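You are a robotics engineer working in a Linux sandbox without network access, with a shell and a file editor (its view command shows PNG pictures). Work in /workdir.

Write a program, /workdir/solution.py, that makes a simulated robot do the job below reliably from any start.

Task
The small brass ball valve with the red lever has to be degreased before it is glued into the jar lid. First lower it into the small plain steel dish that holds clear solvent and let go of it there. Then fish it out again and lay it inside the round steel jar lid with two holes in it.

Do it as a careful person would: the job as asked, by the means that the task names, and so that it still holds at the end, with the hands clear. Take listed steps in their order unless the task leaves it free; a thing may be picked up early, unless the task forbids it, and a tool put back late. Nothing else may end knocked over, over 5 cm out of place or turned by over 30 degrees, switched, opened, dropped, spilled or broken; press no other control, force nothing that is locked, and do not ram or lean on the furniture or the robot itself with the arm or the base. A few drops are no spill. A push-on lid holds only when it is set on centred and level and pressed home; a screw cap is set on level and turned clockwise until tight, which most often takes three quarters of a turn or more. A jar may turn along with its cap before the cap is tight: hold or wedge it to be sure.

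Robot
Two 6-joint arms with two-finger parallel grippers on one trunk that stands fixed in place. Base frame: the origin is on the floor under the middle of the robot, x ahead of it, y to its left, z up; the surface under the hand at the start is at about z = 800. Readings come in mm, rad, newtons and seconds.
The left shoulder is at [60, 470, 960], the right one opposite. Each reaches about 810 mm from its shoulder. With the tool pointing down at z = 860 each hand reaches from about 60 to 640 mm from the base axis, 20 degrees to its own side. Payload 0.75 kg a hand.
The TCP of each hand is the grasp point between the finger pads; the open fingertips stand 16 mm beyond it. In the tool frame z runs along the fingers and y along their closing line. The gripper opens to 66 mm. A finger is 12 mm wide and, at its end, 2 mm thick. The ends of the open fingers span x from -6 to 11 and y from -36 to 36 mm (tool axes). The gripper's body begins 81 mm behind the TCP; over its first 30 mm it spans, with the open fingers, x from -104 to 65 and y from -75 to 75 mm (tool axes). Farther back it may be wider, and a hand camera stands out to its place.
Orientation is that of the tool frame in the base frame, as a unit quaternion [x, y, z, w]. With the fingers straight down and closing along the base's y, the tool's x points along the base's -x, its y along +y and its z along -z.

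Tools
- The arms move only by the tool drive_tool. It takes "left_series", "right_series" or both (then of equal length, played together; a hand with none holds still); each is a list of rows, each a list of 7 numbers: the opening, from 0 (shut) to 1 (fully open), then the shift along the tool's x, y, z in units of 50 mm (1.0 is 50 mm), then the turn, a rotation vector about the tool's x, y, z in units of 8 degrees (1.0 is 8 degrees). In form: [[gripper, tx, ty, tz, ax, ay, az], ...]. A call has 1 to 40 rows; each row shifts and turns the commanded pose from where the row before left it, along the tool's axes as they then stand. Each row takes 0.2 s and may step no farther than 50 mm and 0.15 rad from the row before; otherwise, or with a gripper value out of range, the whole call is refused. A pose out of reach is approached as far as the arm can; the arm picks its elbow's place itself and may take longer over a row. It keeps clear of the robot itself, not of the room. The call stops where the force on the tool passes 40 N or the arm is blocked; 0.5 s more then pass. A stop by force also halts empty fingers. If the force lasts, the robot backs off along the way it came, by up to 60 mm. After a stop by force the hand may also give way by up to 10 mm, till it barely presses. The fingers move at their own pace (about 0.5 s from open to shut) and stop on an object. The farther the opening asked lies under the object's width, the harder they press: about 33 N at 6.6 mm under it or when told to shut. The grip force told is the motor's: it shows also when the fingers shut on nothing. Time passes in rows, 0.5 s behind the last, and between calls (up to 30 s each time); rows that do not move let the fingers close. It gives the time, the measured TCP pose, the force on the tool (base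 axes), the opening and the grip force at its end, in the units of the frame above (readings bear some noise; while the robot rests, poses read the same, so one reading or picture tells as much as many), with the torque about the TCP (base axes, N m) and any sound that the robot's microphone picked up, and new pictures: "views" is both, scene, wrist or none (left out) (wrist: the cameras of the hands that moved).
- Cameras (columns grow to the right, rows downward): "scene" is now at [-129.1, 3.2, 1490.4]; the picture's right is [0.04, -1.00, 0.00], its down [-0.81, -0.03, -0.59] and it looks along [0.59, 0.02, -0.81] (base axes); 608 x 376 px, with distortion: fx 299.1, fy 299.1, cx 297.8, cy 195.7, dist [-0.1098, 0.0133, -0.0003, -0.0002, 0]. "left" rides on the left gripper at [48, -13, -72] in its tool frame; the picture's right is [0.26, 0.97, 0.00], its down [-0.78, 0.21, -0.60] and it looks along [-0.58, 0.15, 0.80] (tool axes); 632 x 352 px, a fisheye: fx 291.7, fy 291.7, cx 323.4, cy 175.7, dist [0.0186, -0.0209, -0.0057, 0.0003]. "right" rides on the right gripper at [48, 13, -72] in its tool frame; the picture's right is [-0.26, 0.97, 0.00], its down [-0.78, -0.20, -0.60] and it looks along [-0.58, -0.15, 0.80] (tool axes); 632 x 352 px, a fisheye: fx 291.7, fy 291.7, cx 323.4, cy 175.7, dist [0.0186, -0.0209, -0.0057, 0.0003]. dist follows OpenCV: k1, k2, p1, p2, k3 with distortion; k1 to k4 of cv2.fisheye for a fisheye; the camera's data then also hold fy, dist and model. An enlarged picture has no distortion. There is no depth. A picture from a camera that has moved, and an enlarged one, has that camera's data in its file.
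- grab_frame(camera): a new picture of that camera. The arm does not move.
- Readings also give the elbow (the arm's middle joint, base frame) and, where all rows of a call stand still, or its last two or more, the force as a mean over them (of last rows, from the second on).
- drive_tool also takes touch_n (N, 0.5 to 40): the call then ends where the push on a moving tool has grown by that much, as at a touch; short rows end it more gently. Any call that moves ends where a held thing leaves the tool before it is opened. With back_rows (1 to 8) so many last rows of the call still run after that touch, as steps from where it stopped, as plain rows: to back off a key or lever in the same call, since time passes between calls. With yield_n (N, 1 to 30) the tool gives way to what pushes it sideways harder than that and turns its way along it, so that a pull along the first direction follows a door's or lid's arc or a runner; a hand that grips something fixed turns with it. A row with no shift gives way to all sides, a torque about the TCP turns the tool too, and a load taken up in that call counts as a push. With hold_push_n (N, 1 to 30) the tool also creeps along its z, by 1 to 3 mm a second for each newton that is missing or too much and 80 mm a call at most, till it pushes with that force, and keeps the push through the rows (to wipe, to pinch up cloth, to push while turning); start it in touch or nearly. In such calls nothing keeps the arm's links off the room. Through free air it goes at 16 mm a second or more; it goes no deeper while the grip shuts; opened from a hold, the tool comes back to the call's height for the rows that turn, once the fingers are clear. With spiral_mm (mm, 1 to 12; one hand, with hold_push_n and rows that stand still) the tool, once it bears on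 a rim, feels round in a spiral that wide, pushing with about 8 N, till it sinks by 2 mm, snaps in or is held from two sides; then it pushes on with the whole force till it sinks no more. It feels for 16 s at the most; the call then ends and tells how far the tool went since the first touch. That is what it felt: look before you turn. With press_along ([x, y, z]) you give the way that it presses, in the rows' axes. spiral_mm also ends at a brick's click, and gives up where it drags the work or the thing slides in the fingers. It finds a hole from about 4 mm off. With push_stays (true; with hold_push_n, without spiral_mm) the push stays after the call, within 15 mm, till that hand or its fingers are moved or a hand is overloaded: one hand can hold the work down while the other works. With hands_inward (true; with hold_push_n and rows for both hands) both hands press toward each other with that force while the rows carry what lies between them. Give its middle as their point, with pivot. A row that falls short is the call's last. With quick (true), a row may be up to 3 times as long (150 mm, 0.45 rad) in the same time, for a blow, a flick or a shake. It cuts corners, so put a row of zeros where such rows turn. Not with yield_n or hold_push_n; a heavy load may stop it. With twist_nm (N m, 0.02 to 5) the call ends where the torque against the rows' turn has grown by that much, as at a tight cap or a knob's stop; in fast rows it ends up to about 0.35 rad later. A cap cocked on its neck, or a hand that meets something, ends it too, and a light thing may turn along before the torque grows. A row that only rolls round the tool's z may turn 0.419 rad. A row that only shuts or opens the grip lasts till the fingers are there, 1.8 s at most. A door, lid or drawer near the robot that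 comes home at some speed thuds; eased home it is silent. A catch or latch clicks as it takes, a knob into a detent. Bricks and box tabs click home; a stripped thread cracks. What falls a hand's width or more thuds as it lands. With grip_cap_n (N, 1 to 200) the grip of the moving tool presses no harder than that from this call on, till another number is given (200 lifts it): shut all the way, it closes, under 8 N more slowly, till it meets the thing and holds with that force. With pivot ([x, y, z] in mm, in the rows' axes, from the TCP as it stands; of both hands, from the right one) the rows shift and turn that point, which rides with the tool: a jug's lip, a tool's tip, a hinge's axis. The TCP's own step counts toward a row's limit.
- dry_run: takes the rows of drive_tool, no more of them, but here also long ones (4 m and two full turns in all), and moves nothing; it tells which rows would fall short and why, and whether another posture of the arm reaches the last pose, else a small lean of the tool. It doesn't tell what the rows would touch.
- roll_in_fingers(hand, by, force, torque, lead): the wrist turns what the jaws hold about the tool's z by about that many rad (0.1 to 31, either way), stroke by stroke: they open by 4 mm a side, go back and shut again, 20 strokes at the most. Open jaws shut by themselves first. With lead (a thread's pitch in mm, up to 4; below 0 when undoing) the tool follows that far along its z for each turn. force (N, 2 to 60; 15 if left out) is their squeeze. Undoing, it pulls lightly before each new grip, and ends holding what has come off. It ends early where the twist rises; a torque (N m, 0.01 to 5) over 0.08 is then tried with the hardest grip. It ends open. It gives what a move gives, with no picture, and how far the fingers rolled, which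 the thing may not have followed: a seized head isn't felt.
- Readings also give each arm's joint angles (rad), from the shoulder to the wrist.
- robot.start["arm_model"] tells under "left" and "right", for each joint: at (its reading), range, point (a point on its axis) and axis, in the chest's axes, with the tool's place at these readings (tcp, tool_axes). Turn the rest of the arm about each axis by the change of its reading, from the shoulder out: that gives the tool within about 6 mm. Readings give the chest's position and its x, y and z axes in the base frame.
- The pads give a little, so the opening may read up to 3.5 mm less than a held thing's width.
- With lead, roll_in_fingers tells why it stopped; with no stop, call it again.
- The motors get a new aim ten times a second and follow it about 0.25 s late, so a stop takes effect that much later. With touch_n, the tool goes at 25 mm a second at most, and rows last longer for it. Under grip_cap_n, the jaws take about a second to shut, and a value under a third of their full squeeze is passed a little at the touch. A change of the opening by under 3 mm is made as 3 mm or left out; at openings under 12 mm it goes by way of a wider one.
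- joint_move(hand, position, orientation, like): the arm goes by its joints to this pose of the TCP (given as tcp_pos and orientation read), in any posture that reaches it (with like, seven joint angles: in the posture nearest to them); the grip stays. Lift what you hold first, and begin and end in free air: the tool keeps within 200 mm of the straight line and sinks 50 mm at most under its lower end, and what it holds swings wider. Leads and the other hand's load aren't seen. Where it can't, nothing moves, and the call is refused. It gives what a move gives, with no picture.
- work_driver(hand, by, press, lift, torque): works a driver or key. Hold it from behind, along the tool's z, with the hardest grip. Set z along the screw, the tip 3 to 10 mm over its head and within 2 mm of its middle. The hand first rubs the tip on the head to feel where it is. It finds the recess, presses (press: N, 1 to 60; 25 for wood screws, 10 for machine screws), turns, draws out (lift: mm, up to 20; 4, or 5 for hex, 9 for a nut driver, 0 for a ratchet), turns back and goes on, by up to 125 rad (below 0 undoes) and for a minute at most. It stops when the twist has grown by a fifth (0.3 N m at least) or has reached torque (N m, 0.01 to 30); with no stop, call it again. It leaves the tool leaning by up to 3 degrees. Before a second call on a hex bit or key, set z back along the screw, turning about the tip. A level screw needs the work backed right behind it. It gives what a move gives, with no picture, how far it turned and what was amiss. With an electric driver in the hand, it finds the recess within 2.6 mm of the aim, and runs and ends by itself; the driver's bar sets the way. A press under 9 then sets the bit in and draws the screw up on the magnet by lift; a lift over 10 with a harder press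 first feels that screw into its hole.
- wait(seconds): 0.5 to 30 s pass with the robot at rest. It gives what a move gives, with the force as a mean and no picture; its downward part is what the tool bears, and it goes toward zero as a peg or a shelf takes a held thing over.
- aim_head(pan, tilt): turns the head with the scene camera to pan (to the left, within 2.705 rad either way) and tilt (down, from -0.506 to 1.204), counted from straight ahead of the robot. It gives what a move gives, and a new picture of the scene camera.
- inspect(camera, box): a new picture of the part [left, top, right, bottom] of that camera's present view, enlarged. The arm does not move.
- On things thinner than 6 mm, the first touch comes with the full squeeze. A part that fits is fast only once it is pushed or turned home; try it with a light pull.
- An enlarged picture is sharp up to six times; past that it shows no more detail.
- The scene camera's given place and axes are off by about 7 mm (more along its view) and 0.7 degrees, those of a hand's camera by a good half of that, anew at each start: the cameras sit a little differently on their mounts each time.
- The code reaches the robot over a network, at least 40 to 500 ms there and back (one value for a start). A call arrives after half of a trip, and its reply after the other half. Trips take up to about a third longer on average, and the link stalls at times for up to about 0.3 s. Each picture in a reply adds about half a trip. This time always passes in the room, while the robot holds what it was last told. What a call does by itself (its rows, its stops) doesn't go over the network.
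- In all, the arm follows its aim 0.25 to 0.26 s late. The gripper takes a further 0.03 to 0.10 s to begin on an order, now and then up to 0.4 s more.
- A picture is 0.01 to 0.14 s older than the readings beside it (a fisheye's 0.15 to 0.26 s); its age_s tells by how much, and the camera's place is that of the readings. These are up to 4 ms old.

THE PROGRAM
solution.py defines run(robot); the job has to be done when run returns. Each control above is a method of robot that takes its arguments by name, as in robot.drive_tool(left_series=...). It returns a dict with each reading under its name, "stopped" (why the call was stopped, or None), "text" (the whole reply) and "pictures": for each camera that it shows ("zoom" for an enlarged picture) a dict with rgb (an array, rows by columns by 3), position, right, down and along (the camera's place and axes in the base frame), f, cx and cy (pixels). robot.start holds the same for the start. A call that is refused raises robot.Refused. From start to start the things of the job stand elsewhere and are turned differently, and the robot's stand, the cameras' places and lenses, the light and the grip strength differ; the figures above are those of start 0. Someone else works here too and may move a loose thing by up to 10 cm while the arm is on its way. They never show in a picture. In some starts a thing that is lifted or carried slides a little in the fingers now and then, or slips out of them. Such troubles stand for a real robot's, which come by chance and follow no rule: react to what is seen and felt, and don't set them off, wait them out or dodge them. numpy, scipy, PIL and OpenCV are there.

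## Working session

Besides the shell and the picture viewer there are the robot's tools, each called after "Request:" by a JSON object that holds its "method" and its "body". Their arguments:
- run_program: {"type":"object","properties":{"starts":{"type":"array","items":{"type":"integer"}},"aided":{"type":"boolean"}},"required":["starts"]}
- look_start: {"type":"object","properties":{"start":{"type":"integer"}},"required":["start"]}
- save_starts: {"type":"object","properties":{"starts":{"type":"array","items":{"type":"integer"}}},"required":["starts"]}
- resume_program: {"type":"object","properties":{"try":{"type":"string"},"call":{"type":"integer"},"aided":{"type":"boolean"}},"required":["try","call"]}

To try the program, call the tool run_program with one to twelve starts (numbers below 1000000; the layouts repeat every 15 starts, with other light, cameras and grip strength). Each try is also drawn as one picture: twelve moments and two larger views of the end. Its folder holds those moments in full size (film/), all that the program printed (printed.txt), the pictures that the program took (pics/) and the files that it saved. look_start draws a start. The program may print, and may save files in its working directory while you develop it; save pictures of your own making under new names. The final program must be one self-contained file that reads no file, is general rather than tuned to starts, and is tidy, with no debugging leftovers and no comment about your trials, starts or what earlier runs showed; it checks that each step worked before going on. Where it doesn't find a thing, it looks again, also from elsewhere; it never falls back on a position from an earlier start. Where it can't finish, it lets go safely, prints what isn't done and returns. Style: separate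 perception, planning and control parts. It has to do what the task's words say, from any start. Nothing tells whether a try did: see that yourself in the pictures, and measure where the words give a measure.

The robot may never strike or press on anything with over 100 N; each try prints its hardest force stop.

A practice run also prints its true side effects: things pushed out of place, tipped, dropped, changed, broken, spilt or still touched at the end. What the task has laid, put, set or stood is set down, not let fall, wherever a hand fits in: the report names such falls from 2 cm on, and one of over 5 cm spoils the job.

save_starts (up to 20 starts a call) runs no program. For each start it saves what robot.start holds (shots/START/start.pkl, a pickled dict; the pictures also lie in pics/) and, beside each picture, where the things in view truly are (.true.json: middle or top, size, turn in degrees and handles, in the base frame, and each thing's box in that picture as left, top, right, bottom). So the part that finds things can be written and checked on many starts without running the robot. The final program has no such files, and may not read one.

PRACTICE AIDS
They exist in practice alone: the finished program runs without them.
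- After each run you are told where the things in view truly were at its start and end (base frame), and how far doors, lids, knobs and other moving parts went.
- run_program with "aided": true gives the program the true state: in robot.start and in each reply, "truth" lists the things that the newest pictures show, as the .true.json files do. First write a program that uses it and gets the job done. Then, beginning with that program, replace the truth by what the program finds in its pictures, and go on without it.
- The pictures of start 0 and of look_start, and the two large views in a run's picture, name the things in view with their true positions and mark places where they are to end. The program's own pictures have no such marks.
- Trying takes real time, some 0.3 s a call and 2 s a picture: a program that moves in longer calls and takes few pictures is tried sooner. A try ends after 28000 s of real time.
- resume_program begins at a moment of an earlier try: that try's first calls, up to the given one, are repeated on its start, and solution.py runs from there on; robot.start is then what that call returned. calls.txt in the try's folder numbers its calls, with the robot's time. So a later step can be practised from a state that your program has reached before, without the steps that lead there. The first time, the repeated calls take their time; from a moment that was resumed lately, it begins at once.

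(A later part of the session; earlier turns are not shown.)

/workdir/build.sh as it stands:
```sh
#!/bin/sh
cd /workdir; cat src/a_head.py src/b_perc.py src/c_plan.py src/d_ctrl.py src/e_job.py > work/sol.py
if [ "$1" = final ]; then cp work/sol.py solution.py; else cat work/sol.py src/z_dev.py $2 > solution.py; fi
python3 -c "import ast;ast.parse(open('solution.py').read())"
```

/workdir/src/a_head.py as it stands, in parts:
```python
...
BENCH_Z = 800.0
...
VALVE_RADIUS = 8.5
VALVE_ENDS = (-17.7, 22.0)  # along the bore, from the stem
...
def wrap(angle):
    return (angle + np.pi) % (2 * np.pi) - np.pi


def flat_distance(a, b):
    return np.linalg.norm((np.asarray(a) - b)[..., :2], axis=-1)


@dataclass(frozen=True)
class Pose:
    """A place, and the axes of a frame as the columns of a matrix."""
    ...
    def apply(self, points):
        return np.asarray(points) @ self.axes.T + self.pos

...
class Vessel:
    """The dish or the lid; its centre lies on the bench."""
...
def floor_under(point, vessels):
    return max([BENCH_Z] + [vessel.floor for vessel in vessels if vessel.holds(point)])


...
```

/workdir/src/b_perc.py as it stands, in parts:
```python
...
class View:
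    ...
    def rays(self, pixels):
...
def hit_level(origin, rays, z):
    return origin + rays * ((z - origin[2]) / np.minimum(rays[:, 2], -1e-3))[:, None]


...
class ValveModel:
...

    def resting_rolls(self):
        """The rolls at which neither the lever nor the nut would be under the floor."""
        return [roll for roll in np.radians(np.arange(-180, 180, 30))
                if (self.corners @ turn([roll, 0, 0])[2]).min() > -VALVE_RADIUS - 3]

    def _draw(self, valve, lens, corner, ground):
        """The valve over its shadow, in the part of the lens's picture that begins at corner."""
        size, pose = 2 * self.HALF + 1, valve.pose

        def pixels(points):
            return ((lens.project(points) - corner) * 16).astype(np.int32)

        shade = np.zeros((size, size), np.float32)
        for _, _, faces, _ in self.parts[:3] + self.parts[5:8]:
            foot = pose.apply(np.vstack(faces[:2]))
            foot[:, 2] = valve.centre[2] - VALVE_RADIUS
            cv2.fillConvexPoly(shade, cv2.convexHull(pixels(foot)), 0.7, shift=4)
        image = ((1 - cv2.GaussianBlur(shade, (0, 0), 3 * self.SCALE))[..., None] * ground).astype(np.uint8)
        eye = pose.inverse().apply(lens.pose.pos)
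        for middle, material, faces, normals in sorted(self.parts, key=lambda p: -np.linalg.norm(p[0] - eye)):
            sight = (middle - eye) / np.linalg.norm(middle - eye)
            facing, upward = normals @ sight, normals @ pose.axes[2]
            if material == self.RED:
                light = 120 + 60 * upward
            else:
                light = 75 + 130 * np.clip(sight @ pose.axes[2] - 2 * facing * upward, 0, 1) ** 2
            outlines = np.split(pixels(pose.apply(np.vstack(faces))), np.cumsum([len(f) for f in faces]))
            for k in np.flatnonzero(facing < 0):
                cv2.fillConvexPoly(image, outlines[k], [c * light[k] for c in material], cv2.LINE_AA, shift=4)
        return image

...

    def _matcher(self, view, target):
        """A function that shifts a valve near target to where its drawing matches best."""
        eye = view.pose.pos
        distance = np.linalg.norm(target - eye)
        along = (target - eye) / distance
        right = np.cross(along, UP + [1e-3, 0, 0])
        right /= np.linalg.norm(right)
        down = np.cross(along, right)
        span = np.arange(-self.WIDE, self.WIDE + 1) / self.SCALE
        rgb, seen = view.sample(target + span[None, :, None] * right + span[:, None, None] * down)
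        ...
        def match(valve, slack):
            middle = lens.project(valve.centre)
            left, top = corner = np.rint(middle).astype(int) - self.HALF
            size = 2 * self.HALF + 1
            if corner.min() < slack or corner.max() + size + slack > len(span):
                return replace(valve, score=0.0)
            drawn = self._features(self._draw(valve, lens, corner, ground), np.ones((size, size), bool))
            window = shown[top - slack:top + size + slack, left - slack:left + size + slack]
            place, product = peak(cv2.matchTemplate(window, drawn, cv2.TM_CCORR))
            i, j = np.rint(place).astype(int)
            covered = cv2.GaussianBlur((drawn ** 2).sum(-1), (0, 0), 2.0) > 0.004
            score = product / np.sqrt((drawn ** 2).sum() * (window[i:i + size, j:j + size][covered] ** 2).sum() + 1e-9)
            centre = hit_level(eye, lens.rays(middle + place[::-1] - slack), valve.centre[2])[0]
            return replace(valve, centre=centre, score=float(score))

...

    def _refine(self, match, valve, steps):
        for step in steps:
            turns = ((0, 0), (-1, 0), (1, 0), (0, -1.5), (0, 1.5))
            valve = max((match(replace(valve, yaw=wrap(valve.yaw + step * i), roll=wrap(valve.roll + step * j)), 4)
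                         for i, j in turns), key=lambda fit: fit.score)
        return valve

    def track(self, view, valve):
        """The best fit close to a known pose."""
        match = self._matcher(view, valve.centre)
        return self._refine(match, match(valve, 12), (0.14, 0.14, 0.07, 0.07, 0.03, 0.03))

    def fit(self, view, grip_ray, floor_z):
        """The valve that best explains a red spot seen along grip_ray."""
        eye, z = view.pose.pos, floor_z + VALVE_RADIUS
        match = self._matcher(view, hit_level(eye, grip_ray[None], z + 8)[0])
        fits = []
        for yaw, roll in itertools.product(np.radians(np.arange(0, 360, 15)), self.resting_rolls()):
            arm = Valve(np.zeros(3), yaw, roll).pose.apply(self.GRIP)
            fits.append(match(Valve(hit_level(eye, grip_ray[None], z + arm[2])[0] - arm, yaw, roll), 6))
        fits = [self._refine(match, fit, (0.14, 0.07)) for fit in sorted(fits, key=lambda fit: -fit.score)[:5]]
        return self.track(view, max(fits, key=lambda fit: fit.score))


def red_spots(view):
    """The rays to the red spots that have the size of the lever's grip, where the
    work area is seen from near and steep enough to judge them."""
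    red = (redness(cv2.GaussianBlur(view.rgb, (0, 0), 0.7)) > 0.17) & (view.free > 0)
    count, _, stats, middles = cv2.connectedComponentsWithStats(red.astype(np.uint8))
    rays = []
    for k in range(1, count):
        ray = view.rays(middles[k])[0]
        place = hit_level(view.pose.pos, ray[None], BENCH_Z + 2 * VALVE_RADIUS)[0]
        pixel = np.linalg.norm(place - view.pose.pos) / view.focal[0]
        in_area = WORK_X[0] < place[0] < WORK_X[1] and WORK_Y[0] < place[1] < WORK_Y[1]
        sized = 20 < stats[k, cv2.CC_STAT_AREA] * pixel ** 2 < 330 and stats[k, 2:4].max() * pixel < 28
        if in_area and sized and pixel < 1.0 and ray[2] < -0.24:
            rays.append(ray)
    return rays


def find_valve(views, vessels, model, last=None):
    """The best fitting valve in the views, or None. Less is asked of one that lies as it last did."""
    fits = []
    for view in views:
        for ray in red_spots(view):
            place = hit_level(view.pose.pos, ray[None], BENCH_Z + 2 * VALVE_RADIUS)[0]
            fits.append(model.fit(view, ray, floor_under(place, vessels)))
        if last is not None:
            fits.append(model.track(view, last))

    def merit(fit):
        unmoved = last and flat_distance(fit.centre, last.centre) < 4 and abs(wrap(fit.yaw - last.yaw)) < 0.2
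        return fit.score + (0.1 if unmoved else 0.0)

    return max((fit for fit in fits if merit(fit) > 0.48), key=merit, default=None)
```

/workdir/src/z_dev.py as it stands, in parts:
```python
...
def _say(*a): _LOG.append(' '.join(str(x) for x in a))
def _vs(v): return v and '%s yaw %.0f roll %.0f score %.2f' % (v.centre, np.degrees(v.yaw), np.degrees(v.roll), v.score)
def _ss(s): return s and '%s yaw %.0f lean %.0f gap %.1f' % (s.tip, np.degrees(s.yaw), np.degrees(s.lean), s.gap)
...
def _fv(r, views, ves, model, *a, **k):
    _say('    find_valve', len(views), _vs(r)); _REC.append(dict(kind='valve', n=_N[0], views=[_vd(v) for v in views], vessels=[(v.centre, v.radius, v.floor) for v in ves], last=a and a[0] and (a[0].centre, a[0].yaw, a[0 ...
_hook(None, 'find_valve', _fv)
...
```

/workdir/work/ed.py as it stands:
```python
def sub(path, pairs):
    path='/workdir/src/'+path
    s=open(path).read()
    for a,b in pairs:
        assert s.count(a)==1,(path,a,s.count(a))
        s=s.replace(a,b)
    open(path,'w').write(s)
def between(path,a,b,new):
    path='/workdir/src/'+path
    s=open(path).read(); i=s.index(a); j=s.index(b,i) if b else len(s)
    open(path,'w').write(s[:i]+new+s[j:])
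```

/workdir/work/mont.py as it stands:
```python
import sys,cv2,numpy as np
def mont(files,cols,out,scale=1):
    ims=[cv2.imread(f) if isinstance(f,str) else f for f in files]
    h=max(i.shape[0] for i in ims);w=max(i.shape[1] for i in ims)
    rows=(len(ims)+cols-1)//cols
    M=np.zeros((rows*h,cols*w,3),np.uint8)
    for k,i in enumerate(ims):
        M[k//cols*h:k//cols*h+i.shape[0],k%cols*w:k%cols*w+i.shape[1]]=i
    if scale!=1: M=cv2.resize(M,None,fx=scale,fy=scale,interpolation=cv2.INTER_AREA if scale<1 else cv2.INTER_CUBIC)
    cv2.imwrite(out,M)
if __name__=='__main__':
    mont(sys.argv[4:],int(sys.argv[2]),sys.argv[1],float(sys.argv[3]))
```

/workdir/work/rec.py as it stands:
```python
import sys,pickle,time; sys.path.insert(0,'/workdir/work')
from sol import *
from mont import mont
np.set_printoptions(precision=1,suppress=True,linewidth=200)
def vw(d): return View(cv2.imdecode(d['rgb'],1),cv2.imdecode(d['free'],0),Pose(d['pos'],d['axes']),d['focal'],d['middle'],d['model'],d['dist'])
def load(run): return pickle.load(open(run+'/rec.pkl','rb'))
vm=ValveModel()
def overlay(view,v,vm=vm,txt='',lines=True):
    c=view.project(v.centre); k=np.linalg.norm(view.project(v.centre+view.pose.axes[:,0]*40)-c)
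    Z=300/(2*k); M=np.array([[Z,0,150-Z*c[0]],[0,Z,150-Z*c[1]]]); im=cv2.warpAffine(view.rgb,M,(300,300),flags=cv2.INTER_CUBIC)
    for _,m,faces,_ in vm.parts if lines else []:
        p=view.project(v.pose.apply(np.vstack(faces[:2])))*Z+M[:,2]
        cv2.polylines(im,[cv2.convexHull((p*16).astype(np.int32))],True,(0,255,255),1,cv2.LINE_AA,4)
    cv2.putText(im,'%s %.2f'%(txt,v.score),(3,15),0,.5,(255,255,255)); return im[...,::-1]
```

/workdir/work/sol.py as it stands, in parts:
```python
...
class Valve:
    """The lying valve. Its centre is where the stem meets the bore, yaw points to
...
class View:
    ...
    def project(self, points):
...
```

```bash
cd /workdir && python3 work/summ.py runs/018_* | cut -d'|' -f1,2; for s in 0 16; do echo "## $s $(grep vessels runs/018_start$s/dev.txt | tail -1 | sed 's/array//g')"; awk '/!! drop/{p=1; print} p&&/find_valve/&&!/None/{print; p=0}' runs/018_start$s/dev.txt | paste - - ; done; echo; echo "#### 5"; awk '/!! drop/{n++} n>=2' runs/018_start5/dev.txt | grep -v "correct\|LOCATE\|refind" | cut -c1-150 | head -50; echo "#### 1"; awk '/!! drop/{n++} n>=2' runs/018_start1/dev.txt | grep  "find_valve\|plan_\|==\| l 7 " | cut -c1-150 | head -70
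```

```text
018_start0 | survey pick >dish Svalve pick >dish pick >lid pick >lid Svalve withdraw 
018_start1 | survey pick >dish Svalve pick >dish pick >lid Svalve pick >lid Svalve Svalve withdraw 
018_start11 | survey pick >dish Svalve pick >dish pick >lid Svalve pick >lid Svalve withdraw 
018_start12 | survey pick >dish pick >dish pick >lid pick >lid Svalve withdraw 
018_start13 | survey pick >dish Svalve withdraw 
018_start14 | survey pick >dish Svalve pick >dish pick >lid Svalve pick >lid Svalve withdraw 
018_start15 | survey pick >dish pick >dish pick >lid Svalve pick >lid Svalve withdraw 
018_start16 | survey pick >dish Svalve pick >dish pick >lid pick >lid Svalve withdraw 
018_start17 | survey pick >dish pick >dish pick >lid Svalve pick >lid Svalve withdraw 
018_start5 | survey pick >dish pick >dish pick >lid Svalve pick Svalve Svalve Svalve Svalve Svalve Svalve withdraw 
018_start6 | survey pick >dish pick >dish pick >lid Svalve pick >lid Svalve withdraw 
018_start8 | survey pick >dish pick >dish pick >lid pick >lid Svalve withdraw 
## 0     vessels {'dish': (([455.7, 299.1]), 65.1), 'lid': (([329.1,   1.2]), 75.2)}
!! drop at row 2 of 18	    find_valve 12 [620.9 132.2 808.5] yaw -5 roll 0 score 0.62
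!! drop at row 16 of 20	    find_valve 1 [327.3  13.9 810. ] yaw 22 roll 9 score 0.69
## 16     vessels {'dish': (([371.4,  92.9]), 65.8), 'lid': (([ 315.9, -169.1]), 76.0)}
!! drop at row 5 of 17	    find_valve 12 [534.1  83.  808.5] yaw 12 roll 0 score 0.65
!! drop at row 13 of 17	    find_valve 1 [ 320.5 -150.1  810. ] yaw -162 roll -156 score 0.65

#### 5
!! drop at row 1 of 14
  #69 t=154 l 19 tip [340.6 -41.9 879.5] yaw -5 lean 15 gap 0.0 lag [-1.9 -2.2 -3.5] F [-10.  26.  -3.] grip 25.8 
  #70 t=155 l 5 tip [345.6 -46.  861.1] yaw -5 lean 16 gap 0.0 lag [-0.6  1.2 -8.1] F [ 2. -7.  6.] grip 24.6 
  #71 t=158 l 5 tip [345.9 -44.5 857.8] yaw -5 lean 16 gap 46.0 lag [-0.9 -0.2 -4.8] F [-6. 15.  0.] grip 0.0 
    find_valve 1 None
== search_valve
  #73 t=160 l 4 tip [349.7 -43.2 858.2] yaw -6 lean 15 gap 46.0 lag [ 0.  -2.7  9.9] F [-3.  6. -4.] grip 0.1 
  #74 t=162 l 4 tip [349.5 -43.6 860. ] yaw -6 lean 15 gap 46.0 lag [ 0.9 -3.8 23. ] F [-2.  3. -8.] grip 0.1 
  #75 t=163 l 4 tip [350.9 -46.6 876.5] yaw -6 lean 16 gap 46.0 lag [ 0.2 -2.4 21.5] F [  9. -21.  -3.] grip 0.1 
  #76 t=164 l 3 tip [348.3 -44.5 888.6] yaw -6 lean 16 gap 46.0 lag [-2. -3. 23.] F [  5. -11.  -6.] grip 0.1 
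  #77 t=170 l 23 tip [ 297.1  521.9 1082.7] yaw 0 lean 0 gap 46.0 lag [ 3.  -2.2  2.3] F [ -9.  -4. -10.] grip 0.0 
    find_valve 12 None
  #90 t=186 l 33 tip [354.5 -20.  898.1] yaw -59 lean 15 gap 46.0 lag [-1.5 -3.7 -3.1] F [-11.  21.  -3.] grip 0.1 
  #91 t=187 l 3 tip [354.6 -20.3 898.3] yaw -59 lean 15 gap 46.0 lag [-1.6 -3.4 -3.3] F [-10.  20.  -2.] grip 0.0 
    find_valve 1 [485.7 132.4 811.5] yaw -117 roll 30 score 0.52
== pick
    plan_grasp [487.5 128.9 808.1] yaw -31 lean 33 gap 50.7 w 39.7
  #92 t=192 l 13 tip [449.  151.9 865.5] yaw -31 lean 32 gap 51.0 lag [ 0.5 -0.1 10.3] F [ 13. -13.  -4.] grip 0.1 
  #93 t=195 l 7 tip [463.5 145.  851.4] yaw -31 lean 33 gap 51.0 lag [ 1.8 -2.8 -3.4] F [-11.  10.   4.] grip 0.1 
    find_valve 1 [478.4 116.  811.5] yaw -110 roll 21 score 0.49
    plan_grasp [473.8 114.3 808.7] yaw -80 lean 41 gap 37.9 w 26.9
    plan_grasp [473.8 114.3 808.7] yaw -80 lean 41 gap 37.9 w 26.9
  #94 t=201 l 13 tip [461.9 173.1 879.6] yaw -80 lean 41 gap 38.0 lag [ 2.1 -1.2 -3.5] F [-16.   6.  -0.] grip 0.1 
  #95 t=203 l 7 tip [466.8 151.1 851.5] yaw -80 lean 41 gap 38.0 lag [ 1.3 -3.2 -3.4] F [-14.   8.   3.] grip 0.1 
    find_valve 1 None
== search_valve
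  #96 t=207 l 4 tip [468.  138.6 862.5] yaw -82 lean 44 gap 38.0 lag [ 1.7 -2.6  8. ] F [-1.  1. -3.] grip 0.1 
  #97 t=208 l 4 tip [468.8 138.1 867.5] yaw -82 lean 44 gap 38.0 lag [ 2.7 -2.9 15.7] F [ 3. -1. -8.] grip 0.0 
  #98 t=210 l 5 tip [468.2 154.6 894.5] yaw -82 lean 45 gap 38.0 lag [-0.6  0.9 11.3] F [16. -8. -7.] grip 0.1 
  #99 t=215 l 22 tip [ 300.1  521.3 1076.1] yaw -0 lean -1 gap 38.0 lag [-0.4 -1.7  8.9] F [ 2. -2. -9.] grip 0.1 
    find_valve 12 None
  #112 t=230 l 28 tip [455.1 101.9 898.9] yaw -43 lean 15 gap 38.0 lag [ 0.5 -3.3 -3.9] F [-13.  15.  -2.] grip 0.1 
  #113 t=231 l 3 tip [455.3 101.5 899.2] yaw -43 lean 15 gap 38.0 lag [ 0.3 -2.9 -4.2] F [-12.  13.  -2.] grip 0.0 
    find_valve 1 [473.3 119.9 811.5] yaw -118 roll 15 score 0.50
    plan_grasp [468.5 119.1 808.2] yaw -88 lean 35 gap 38.1 w 27.1
  #114 t=237 l 13 tip [466.5 165.6 877. ] yaw -88 lean 35 gap 38.0 lag [ 0.1  0.9 -1. ] F [ 1. -2.  1.] grip 0.1 
  #115 t=239 l 7 tip [465.9 149.8 852. ] yaw -87 lean 35 gap 38.0 lag [ 1.5 -2.9 -4. ] F [-14.   9.   4.] grip 0.0 
    find_valve 1 None
== search_valve
  #116 t=242 l 4 tip [470.5 142.2 858.5] yaw -89 lean 37 gap 38.0 lag [ 2.8 -2.7  7.8] F [-6.  3. -3.] grip 0.0 
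  #117 t=244 l 4 tip [471.2 141.7 861.5] yaw -89 lean 38 gap 38.0 lag [ 3.8 -3.1 17.8] F [ 2. -2. -8.] grip 0.0 
  #118 t=246 l 4 tip [473.8 140.8 875.1] yaw -89 lean 38 gap 38.0 lag [ 2.9 -3.  17.1] F [ 4. -2. -8.] grip 0.1 
  #119 t=247 l 3 tip [476.3 148.4 894.7] yaw -89 lean 39 gap 38.0 lag [-1.1  0.3 12.5] F [17. -9. -6.] grip 0.1 
  #120 t=252 l 22 tip [ 299.7  520.9 1076.8] yaw -0 lean -1 gap 38.0 lag [ 0.  -1.3  8.2] F [ 3. -0. -7.] grip 0.1 
    find_valve 12 None
  #133 t=266 l 27 tip [451.4 121.  898.5] yaw -42 lean 15 gap 38.0 lag [ 0.5 -4.2 -3.5] F [-14.  14.  -1.] grip 0.1 
  #134 t=268 l 3 tip [451.7 120.5 898.8] yaw -42 lean 15 gap 38.0 lag [ 0.3 -3.7 -3.8] F [-12.  12.  -0.] grip 0.1 
    find_valve 1 [473.8 118.9 811.5] yaw -120 roll 12 score 0.49
    plan_grasp [468.9 118.2 808.4] yaw -90 lean 37 gap 38.1 w 27.1
  #135 t=273 l 13 tip [467.  170.3 879.5] yaw -90 lean 37 gap 38.0 lag [ 2.  -1.2 -3.5] F [-15.   6.   1.] grip 0.1 
#### 1
    find_valve 1 None
== search_valve
    find_valve 12 None
    find_valve 1 None
    find_valve 1 [252.7 -47.7 808.5] yaw 154 roll -156 score 0.52
== pick
    plan_grasp [251.7 -52.6 805.2] yaw -26 lean 35 gap 46.8 w 26.8
  #105 t=202 l 7 tip [207.1 -30.4 863.6] yaw -26 lean 35 gap 46.5 lag [ 0.2 -0.2 12.4] F [  0. -17.  -4.] grip 0.0 
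  #106 t=204 l 7 tip [224.7 -37.5 850.4] yaw -26 lean 35 gap 46.5 lag [ 0.2 -2.  -2.4] F [-3. 13.  3.] grip 0.0 
    find_valve 1 [253.5 -47.7 808.5] yaw 161 roll -162 score 0.50
    plan_grasp [253.1 -52.9 805.2] yaw -19 lean 35 gap 47.0 w 27.0
  #107 t=208 l 7 tip [243.3 -47.6 821.7] yaw -19 lean 35 gap 46.5 lag [-0.5 -1.6 -0.6] F [-1. 15.  2.] grip 0.1 
    find_valve 1 [253.2 -47.8 808.5] yaw 159 roll -162 score 0.48
    plan_grasp [252.6 -53.  805.2] yaw -21 lean 35 gap 47.0 w 27.0
    find_valve 1 [253.9 -47.2 808.5] yaw 163 roll -162 score 0.46
  #111 t=216 l 7 tip [252.6 -53.6 805.3] yaw -20 lean 35 gap 25.1 lag [-0.7 -0.5 -1.8] F [-2. 15.  4.] grip 33.0 
  #114 t=221 l 7 tip [227.2 -47.3 855. ] yaw -20 lean 36 gap 25.1 lag [-1.9 -0.8 16.8] F [  3. -17.  -7.] grip 33.1 
== set_down lid
    plan_release [ 314.4 -166.8  809.2] yaw -51 lean 35 gap 43.0
    plan_release [ 317.7 -165.9  809.2] yaw -51 lean 35 gap 43.0
    plan_release [ 317.5 -165.6  809.2] yaw -51 lean 35 gap 43.0
    find_valve 1 None
== search_valve
    find_valve 12 None
    find_valve 1 None
    find_valve 1 None
    find_valve 1 None
    find_valve 1 None
    find_valve 1 None
    find_valve 1 [ 323.8 -164.5  810. ] yaw 125 roll -156 score 0.50
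== search_valve
    find_valve 12 None
    find_valve 1 None
    find_valve 1 None
    find_valve 1 None
    find_valve 1 None
    find_valve 1 None
    find_valve 1 None
    find_valve 1 None
    find_valve 1 None
    find_valve 1 None
    find_valve 1 None
    find_valve 1 None
    find_valve 1 None
    find_valve 1 [ 320.9 -167.   810. ] yaw 129 roll -162 score 0.48
== withdraw
```

View /workdir/runs/018_start13/film.png

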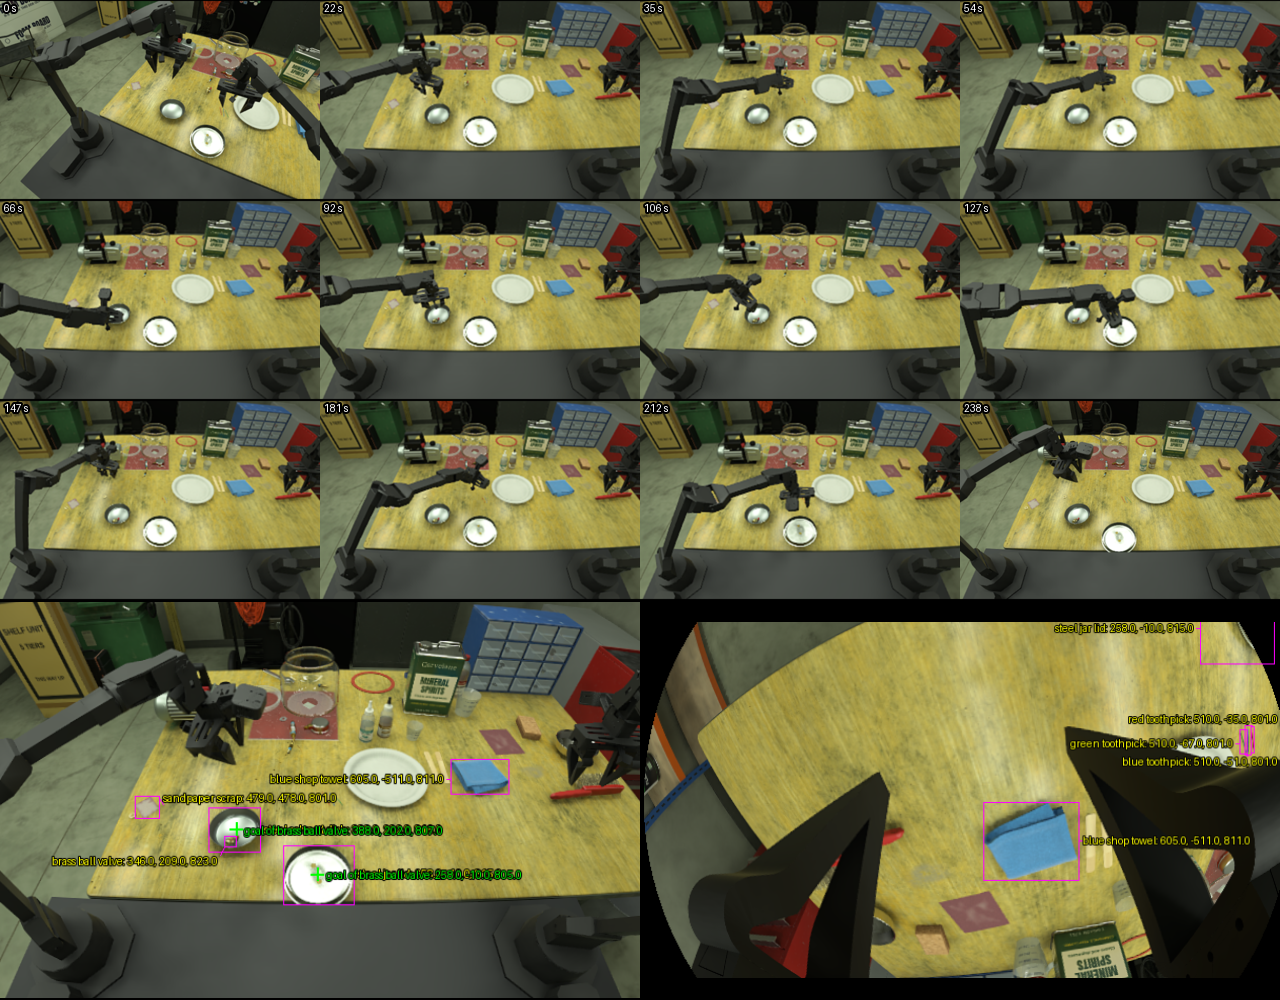

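```bash
cd /workdir && awk '/!! drop/{n++} n>=1' runs/018_start13/dev.txt | grep -v "correct\|LOCATE\|refind 1 \|find_valve 1 None" | cut -c1-170 | tail -42; cat > work/t13.py <<'E'
import sys; sys.path.insert(0,'work')
from rec import *
ims=[]
for run,pos,lo,hi in (('018_start13',(344,203),30,60),('018_start5',(474,119),78,116),('018_start1',(253,-48),85,110),('018_start1',(322,-165),120,150)):
    k=0
    for r in load('runs/'+run):
        if r['kind']!='valve' or not lo<=r['n']<=hi: continue
        for d in r['views']:
            view=vw(d); c=np.array([*pos,811.]); p=view.project(c)
            if 20<p[0]<view.rgb.shape[1]-20 and 20<p[1]<view.rgb.shape[0]-20 and view.free[int(p[1]),int(p[0])] and k<6:
                res=r['res']; v=Valve(*res) if res else Valve(c,0,0)
                ims.append(np.ascontiguousarray(overlay(view,v,txt=run[4:]+' %d'%r['n'],lines=bool(res)))); k+=1
    ims+= [np.zeros((300,300,3),np.uint8)]*(6-k)
mont(ims,6,'work/m.png')
E
python3 work/t13.py
```

```text
  #67 t=140 l 3 tip [303.6   7.  896. ] yaw -116 lean 15 gap 46.0 lag [-0.2 -0.6 -1. ] F [-5.  7.  1.] grip 0.1 
  #68 t=146 l 22 tip [594.  258.  894.7] yaw -22 lean 15 gap 46.0 lag [2.2 1.2 0.3] F [-19.   7.  -1.] grip 0.1 
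  #69 t=147 l 3 tip [594.2 258.1 894.7] yaw -22 lean 15 gap 46.0 lag [2.  1.1 0.3] F [-17.   6.  -1.] grip 0.1 
  #70 t=150 l 13 tip [589.4 234.1 894.8] yaw 30 lean 19 gap 46.0 lag [ 0.6 -1.6  0.1] F [-25.  14.  -4.] grip 0.2 
  #71 t=152 l 3 tip [589.5 233.9 895. ] yaw 30 lean 19 gap 46.0 lag [ 0.5 -1.4 -0.1] F [-23.  14.  -3.] grip 0.1 
  #72 t=157 l 24 tip [607.9 282.2 894.9] yaw -73 lean 20 gap 46.0 lag [2.  0.8 0.1] F [-27.   6.  -4.] grip 0.0 
  #73 t=158 l 3 tip [608.1 282.3 895. ] yaw -73 lean 20 gap 46.0 lag [1.8 0.7 0. ] F [-24.   4.  -2.] grip 0.1 
  #74 t=162 l 13 tip [576.   87.2 895.4] yaw -37 lean 30 gap 46.0 lag [-0.  -4.4 -0.4] F [-21.  17.  -2.] grip 0.1 
  #75 t=163 l 3 tip [576.6  86.8 895.2] yaw -37 lean 30 gap 46.0 lag [-0.5 -4.  -0.2] F [-20.  16.  -1.] grip 0.1 
  #76 t=168 l 14 tip [491.1  18.6 894.8] yaw 15 lean 54 gap 46.0 lag [-2.4 -3.1  0. ] F [-13.  28.   1.] grip 0.1 
  #77 t=170 l 3 tip [491.1  18.5 895. ] yaw 15 lean 54 gap 46.0 lag [-2.4 -2.9 -0.1] F [-12.  25.   1.] grip 0.2 
  #78 t=175 l 24 tip [616.  185.2 894.3] yaw -88 lean 55 gap 46.0 lag [0.2 0.4 0.8] F [-28.   3.   1.] grip 0.1 
  #79 t=176 l 3 tip [616.2 185.2 894.4] yaw -88 lean 56 gap 46.0 lag [0.  0.3 0.7] F [-24.   4.   2.] grip 0.1 
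  #80 t=182 l 17 tip [549.5 -53.3 895.3] yaw -50 lean 50 gap 46.0 lag [ -5.6 -13.   -0.3] F [-19.  21.   0.] grip 0.1  left hand out of reach, approached as far as the ar
  #81 t=183 l 3 tip [549.5 -53.6 895.5] yaw -50 lean 50 gap 46.0 lag [ -5.6 -12.7  -0.5] F [-19.  20.  -0.] grip 0.0 
  #82 t=185 l 21 tip [493.4  76.9 874.3] yaw -44 lean 34 gap 46.0 lag [-92.2 182.1  23. ] F [ 14. -14.  -4.] grip 0.1  left hand out of reach, approached as far as the ar
  #83 t=186 l 3 tip [493.3  77.7 874.2] yaw -44 lean 34 gap 46.0 lag [-92.1 181.3  23.1] F [ 14. -14.  -4.] grip 0.2 
  #84 t=189 l 13 tip [492.8  80.  874.7] yaw -45 lean 34 gap 46.0 lag [-94.4 153.5  22.4] F [ 2. -3. -7.] grip 0.0  left hand out of reach, approached as far as the arm c
  #85 t=190 l 3 tip [492.8  80.1 875. ] yaw -45 lean 34 gap 46.0 lag [-94.4 153.4  22.1] F [ 3. -3. -6.] grip 0.1 
  #86 t=196 l 24 tip [533.2  77.2 905.4] yaw -148 lean 12 gap 46.0 lag [-116.6  196.    -9.7] F [-28.  18.  -4.] grip 0.0 
  #87 t=197 l 3 tip [533.4  77.2 905.5] yaw -148 lean 12 gap 46.0 lag [-116.8  196.    -9.8] F [-25.  15.  -4.] grip 0.1 
  #88 t=201 l 13 tip [349.8   1.4 860.1] yaw -113 lean 23 gap 46.0 lag [52.9 63.6 36.4] F [ 13. -15.  -3.] grip 0.0 
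  #89 t=202 l 3 tip [349.6   1.5 860.2] yaw -113 lean 23 gap 46.0 lag [53.1 63.5 36.3] F [ 12. -15.  -4.] grip 0.0 
  #90 t=204 l 13 tip [338.3   0.7 856.5] yaw -80 lean 32 gap 46.0 lag [56.  40.4 40.6] F [ 11. -15.  -5.] grip 0.1  left hand out of reach, approached as far as the arm c
  #91 t=206 l 3 tip [338.1   0.8 856.6] yaw -80 lean 32 gap 46.0 lag [56.2 40.3 40.5] F [ 11. -15.  -5.] grip 0.1 
  #92 t=212 l 24 tip [364.5 -25.4 888.3] yaw 174 lean -0 gap 46.0 lag [ 60.8 100.6   6.6] F [-16.  23.  -3.] grip 0.1 
  #93 t=213 l 3 tip [364.5 -25.6 888.5] yaw 174 lean -0 gap 46.0 lag [ 60.8 100.8   6.4] F [-13.  21.  -2.] grip 0.0 
  #94 t=216 l 11 tip [197.8 -22.4 838.2] yaw -143 lean 31 gap 45.6 lag [187.3 -82.   57.6] F [  9. -13.  -0.] grip 0.0 
  #95 t=217 l 3 tip [197.7 -22.3 838.2] yaw -143 lean 31 gap 45.6 lag [187.4 -82.1  57.6] F [  8. -13.   0.] grip 0.0 
  #96 t=219 l 4 tip [189.7 -17.3 845.4] yaw -144 lean 32 gap 46.0 lag [195.6 -88.   66.8] F [  7. -15.  -7.] grip 0.0 
  #97 t=220 l 14 tip [183.4  -0.5 844.4] yaw -131 lean 43 gap 45.2 lag [  86.1 -138.9   48.5] F [  9. -15.  -4.] grip 0.1  left hand out of reach, approached as far as th
  #98 t=222 l 3 tip [183.6  -0.  844.3] yaw -131 lean 43 gap 45.4 lag [  85.9 -139.4   48.6] F [  8. -14.  -4.] grip 0.0 
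  #99 t=223 l 4 tip [174.1   3.8 849.4] yaw -131 lean 42 gap 46.0 lag [  95.2 -144.1   58.6] F [  6. -12.  -9.] grip 0.1 
  #100 t=226 l 24 tip [ 173.  -102.6  853.1] yaw 180 lean 29 gap 46.0 lag [293.6  90.5  37.1] F [-5. 13.  2.] grip 0.0  left hand out of reach, approached as far as the a
  #101 t=228 l 3 tip [ 173.  -102.7  853.1] yaw 180 lean 29 gap 46.0 lag [293.6  90.6  37.1] F [-4. 10.  2.] grip 0.1 
== withdraw
  #102 t=229 l 4 tip [ 164.4 -100.7  843.8] yaw 179 lean 30 gap 46.0 lag [303.1  88.1  61.9] F [  9. -19.  -5.] grip 0.0 
  #103 t=231 l 4 tip [ 158.6 -101.7  857.5] yaw 179 lean 30 gap 46.0 lag [309.5  88.6  63.7] F [  8. -19.  -6.] grip 0.0 
  #104 t=232 l 7 tip [ 163.2 -104.2  894.5] yaw 178 lean 29 gap 46.0 lag [318.7 135.3  59.2] F [-3.  7.  2.] grip 0.2  left hand out of reach, approached as far as the ar
  #105 t=236 l 28 tip [ 378.6  145.5 1071.2] yaw -102 lean 14 gap 46.0 lag [-76.3 370.   14.6] F [  0.  -1. -10.] grip 0.1  left hand out of reach, approached as far as t
  #106 t=237 l 2 tip [ 378.7  145.5 1071.7] yaw -102 lean 14 gap 46.0 lag [-76.4 370.   14.1] F [-0. -0. -8.] grip 0.1 
  #107 t=238 l 2 tip [ 378.8  145.3 1072.2] yaw -102 lean 14 gap 46.0 lag [-76.5 370.2  13.6] F [ 1. -2. -7.] grip 0.0 
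```

View /workdir/work/m.png

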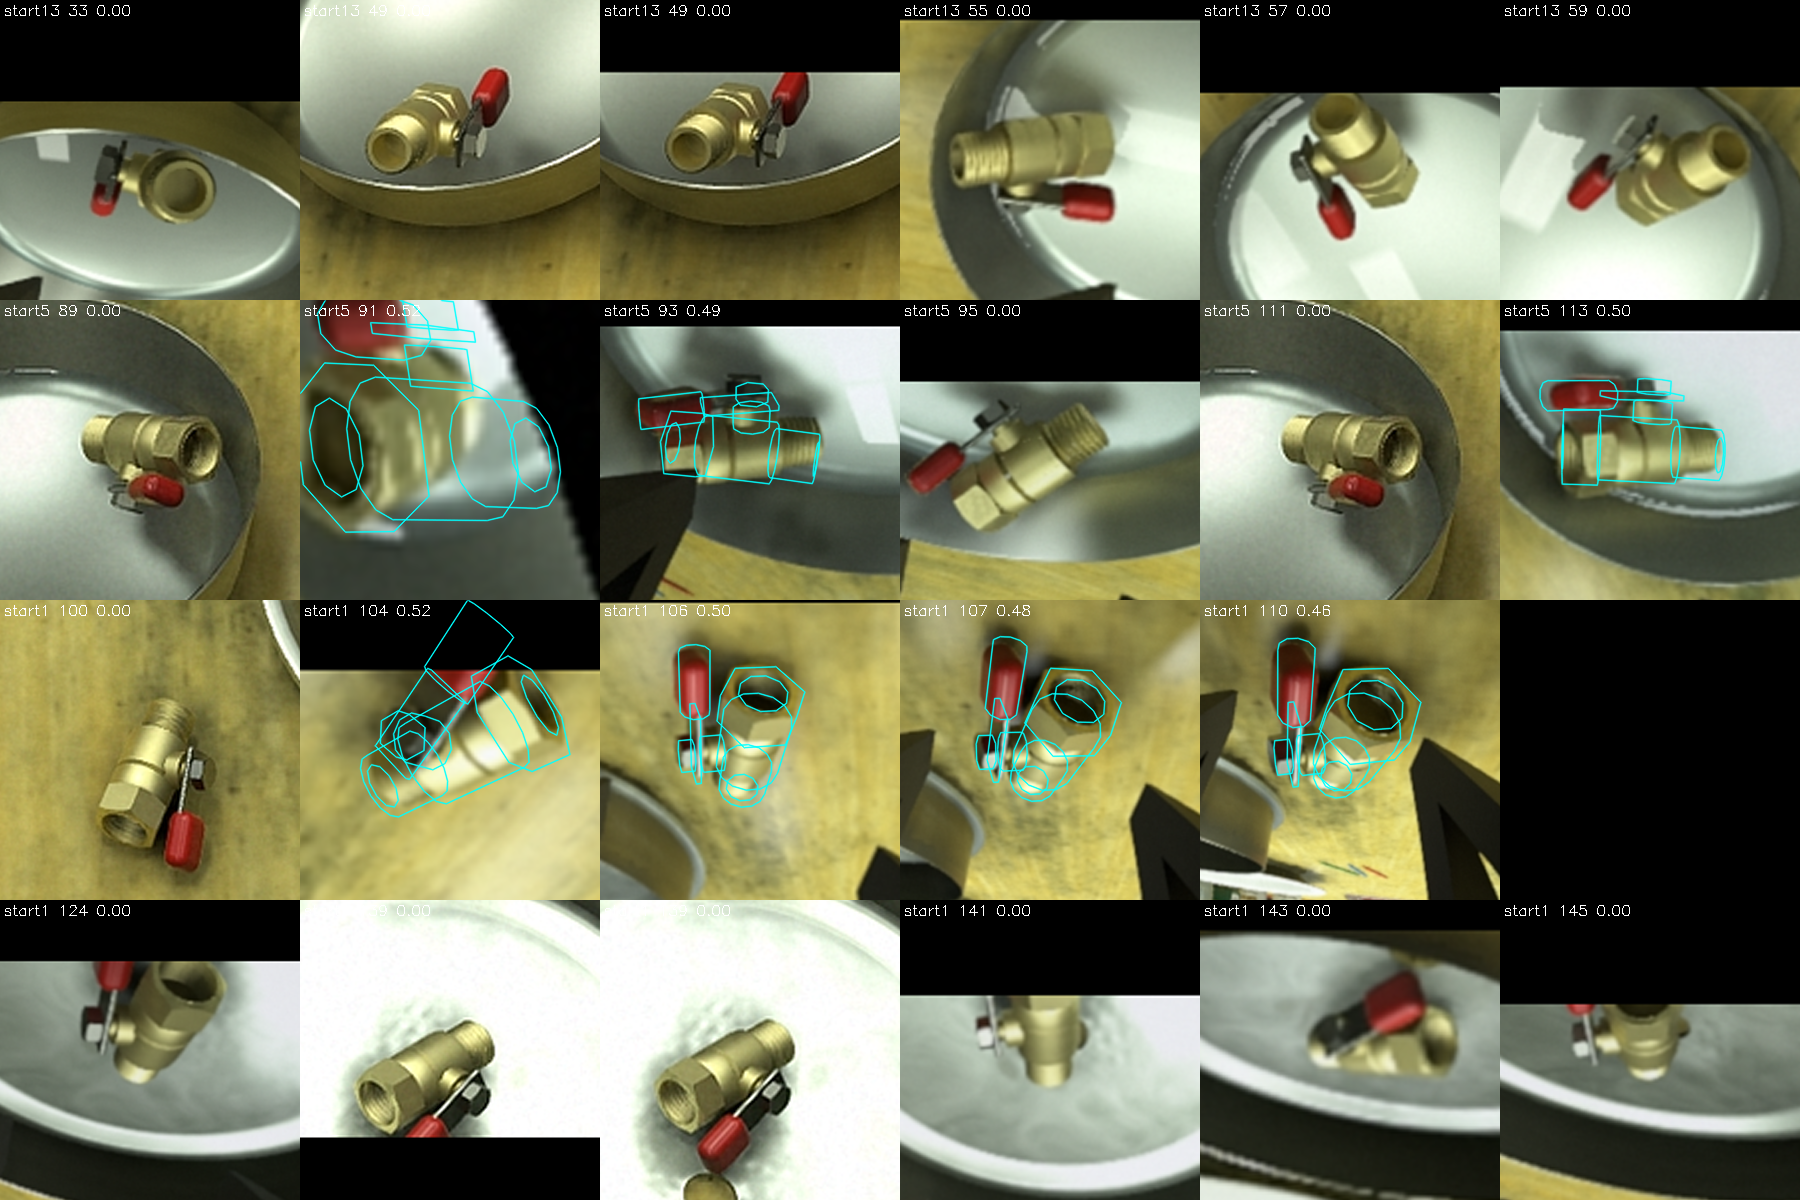

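```bash
cd /workdir && grep -m2 "out of reach" runs/018_start13/dev.txt | cut -c100-500; grep -l "out of reach" runs/*/dev.txt; python3 - <<'E'
import sys; sys.path.insert(0,'work')
from ed import *
between('a_head.py','@dataclass(frozen=True)\nclass Valve:',None,'''def resting_height(pitch):
    """The height of the valve's centre over the floor that its lower end rests on."""
    return VALVE_RADIUS * np.cos(pitch) + max(VALVE_ENDS[1] * np.sin(pitch), -14 * np.sin(pitch))


@dataclass(frozen=True)
class Valve:
    """The resting valve. Its centre is where the stem meets the bore; yaw points to the
    hexagon end, pitch lowers that end, and at roll 0 the stem points level to the right."""
    centre: np.ndarray
    yaw: float
    roll: float
    pitch: float = 0.0
    score: float = 0.0

    @staticmethod
    def of(pose, floor):
        """The valve as it would lie if let go in this pose just over a floor."""
        yaw, _, roll = Rotation.from_matrix(pose.axes).as_euler("ZYX")
        return Valve(np.array([*pose.pos[:2], floor + VALVE_RADIUS]), yaw, roll)

    @property
    def pose(self):
        return Pose(self.centre, Rotation.from_euler("ZYX", [self.yaw, self.pitch, self.roll]).as_matrix())

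    @property
    def floor(self):
        return self.centre[2] - resting_height(self.pitch)


''')
between('b_perc.py','    def resting_rolls(','    def _draw(','''    def _resting(self, pitches):
        """Valves at the origin in all turns in which neither lever nor nut would be under the floor."""
        for roll, pitch in itertools.product(np.radians(range(-180, 180, 30)), np.radians(pitches)):
            valve = Valve(np.zeros(3), 0.0, roll, pitch)
            if valve.pose.apply(self.corners)[:, 2].min() > valve.floor - 3:
                yield from (replace(valve, yaw=yaw) for yaw in np.radians(range(-180, 180, 15)))

''')
sub('b_perc.py',[("foot[:, 2] = valve.centre[2] - VALVE_RADIUS","foot[:, 2] = valve.floor"),
('''    def _matcher(self, view, target):
        """A function that shifts a valve near target to where its drawing matches best."""''',
'''    def _matcher(self, view, target, floor):
        """A function that shifts a valve near target over the floor to where its drawing matches best."""'''),
("            centre = hit_level(eye, lens.rays(middle + place[::-1] - slack), valve.centre[2])[0]\n            return replace(valve, centre=centre, score=float(score))",
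"            centre = hit_level(eye, lens.rays(middle + place[::-1] - slack), floor + resting_height(valve.pitch))[0]\n            return replace(valve, centre=centre, score=float(score) - (0.05 if valve.pitch else 0))")])
between('b_perc.py','    def _refine(','def red_spots(','''    def _refine(self, match, valve, steps):
        for step in steps:
            trials = [valve]
            for change in (-step, step):
                trials.append(replace(valve, yaw=wrap(valve.yaw + change)))
                trials.append(replace(valve, roll=wrap(valve.roll + 1.5 * change)))
                if valve.pitch:
                    trials.append(replace(valve, pitch=valve.pitch + change))
            valve = max((match(trial, 4) for trial in trials), key=lambda fit: fit.score)
        return valve

    def track(self, view, valve):
        """The best fit close to a known pose."""
        match = self._matcher(view, valve.centre, valve.floor)
        return self._refine(match, match(valve, 12), (0.14, 0.14, 0.07, 0.07, 0.03, 0.03))

    def fit(self, view, grip_ray, floor, pitches):
        """The valve that best explains a red spot seen along grip_ray."""
        eye = view.pose.pos
        match = self._matcher(view, hit_level(eye, grip_ray[None], floor + 2 * VALVE_RADIUS)[0], floor)
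        fits = []
        for valve in self._resting(pitches):
            arm = valve.pose.apply(self.GRIP)
            grip = hit_level(eye, grip_ray[None], floor - valve.floor + arm[2])[0]
            fits.append(match(replace(valve, centre=grip - arm), 6))
        fits = [self._refine(match, fit, (0.14, 0.07)) for fit in sorted(fits, key=lambda fit: -fit.score)[:5]]
        return self.track(view, max(fits, key=lambda fit: fit.score))


''')
between('b_perc.py','def find_valve(',None,'''def find_valve(views, vessels, model, last=None):
    """The best fitting valve in the views, or None. Less is asked of one that lies as it
    last did, and one that leans on its lever or a wall is tried if no level one fits well."""
    def merit(fit):
        unmoved = last and flat_distance(fit.centre, last.centre) < 4 and abs(wrap(fit.yaw - last.yaw)) < 0.2
        return fit.score + (0.1 if unmoved else 0.0)

    fits = [model.track(view, last) for view in views if last is not None]
    for pitches in ([0], [-45, -20, 20, 45]):
        for view in views:
            for ray in red_spots(view):
                place = hit_level(view.pose.pos, ray[None], BENCH_Z + 2 * VALVE_RADIUS)[0]
                fits.append(model.fit(view, ray, floor_under(place, vessels), pitches))
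        if any(merit(fit) > 0.55 for fit in fits):
            break
    return max((fit for fit in fits if merit(fit) > 0.48), key=merit, default=None)


''')
sub('z_dev.py',[("'%s yaw %.0f roll %.0f score %.2f' % (v.centre, np.degrees(v.yaw), np.degrees(v.roll), v.score)","'%s yaw %.0f roll %.0f pitch %.0f score %.2f' % (v.centre, np.degrees(v.yaw), np.degrees(v.roll), np.degrees(v.pitch), v.score)"),
("(a[0].centre, a[0].yaw, a[0].roll)","(a[0].centre, a[0].yaw, a[0].roll, a[0].pitch)"),("(r.centre, r.yaw, r.roll, r.score)","(r.centre, r.yaw, r.roll, r.pitch, r.score)")])
E
./build.sh; cat > work/t14.py <<'E'
import sys; sys.path.insert(0,'work')
from rec import *
from multiprocessing import Pool
def f(a):
    run,lo,hi=a; ims=[]
    for r in load('runs/'+run):
        if r['kind']!='valve' or not lo<=r['n']<=hi or len(ims)>=6: continue
        views=[vw(d) for d in r['views']]; t=time.time(); v=find_valve(views,[Vessel(*x) for x in r['vessels']],vm)
        print(run,r['n'],len(views),v and (v.centre,np.degrees([v.yaw,v.roll,v.pitch]),round(v.score,2)),'%.1fs'%(time.time()-t),flush=True)
        if v:
            view=min(views,key=lambda w:np.abs(w.project(v.centre)/w.rgb.shape[1::-1]-.5).max())
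            ims.append(np.ascontiguousarray(overlay(view,v,txt=run[4:]+' %d'%r['n'])))
    return ims+[np.zeros((300,300,3),np.uint8)]*(6-len(ims))
with Pool(2) as p: mont(sum(p.map(f,[('018_start13',30,60),('018_start5',78,116),('018_start1',85,110),('018_start1',120,150)],1),[]),6,'work/m.png')
E
python3 work/t14.py | sed 's/array//g' | sort -k1,1 -k2,2n
```

```text
21.   0.] grip 0.1  left hand out of reach, approached as far as the arm can: row 15 (row 15: joint 4, 6 at its end (1 is at the shoulder); short by 8.0 mm and 0.035 rad)
14.  -4.] grip 0.1  left hand out of reach, approached as far as the arm can: row 9 (row 9: joint 4, 6 at its end (1 is at the shoulder); short by 8.0 mm and 0.035 rad)
runs/008_start2/dev.txt
runs/018_start1/dev.txt
runs/018_start13/dev.txt
018_start1 100 12 None 24.4s
018_start1 102 1 None 0.0s
018_start1 104 1 (([252.7, -47.7, 808.5]), ([ 154., -156.,    0.]), 0.52) 6.1s
018_start1 106 1 (([253.5, -47.7, 808.5]), ([ 161., -162.,    0.]), 0.5) 6.0s
018_start1 107 1 None 6.0s
018_start1 110 1 None 5.8s
018_start1 124 1 None 6.0s
018_start1 139 12 None 30.0s
018_start1 141 1 None 0.0s
018_start1 143 1 None 6.0s
018_start1 145 1 None 0.0s
018_start1 147 1 None 0.0s
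018_start1 149 1 None 5.9s
018_start13 33 1 (([339.1, 210.1, 824.6]), ([-8.7,  0. , 45. ]), 0.48) 6.2s
018_start13 49 12 None 30.6s
018_start13 51 1 (([342.6, 210.9, 825.7]), ([-15.,   0.,  53.]), 0.6) 6.2s
018_start13 53 1 (([339.5, 210.1, 824.6]), ([-7.,  0., 45.]), 0.5) 6.3s
018_start13 55 1 None 6.2s
018_start13 57 1 (([340.7, 210.5, 824.6]), ([-11.,   0.,  45.]), 0.58) 6.2s
018_start13 59 1 None 6.1s
018_start5 89 12 (([485.8, 127.8, 811.5]), ([-114.7,   42. ,   -0.1]), 0.49) 12.4s
018_start5 91 1 (([485.7, 132.4, 811.5]), ([-117. ,   30.1,    0. ]), 0.52) 6.1s
018_start5 93 1 (([475.5, 119.1, 814.2]), ([-109.,   30.,  -12.]), 0.5) 6.1s
018_start5 95 1 (([453.6,  63. , 815. ]), ([ 86. , 140.5, -16. ]), 0.51) 6.1s
018_start5 111 12 (([485.8, 127.8, 811.5]), ([-114.7,   42. ,   -0.1]), 0.49) 12.4s
018_start5 113 1 (([473.3, 119.9, 811.5]), ([-117.7,   15.5,    0. ]), 0.5) 6.2s
```

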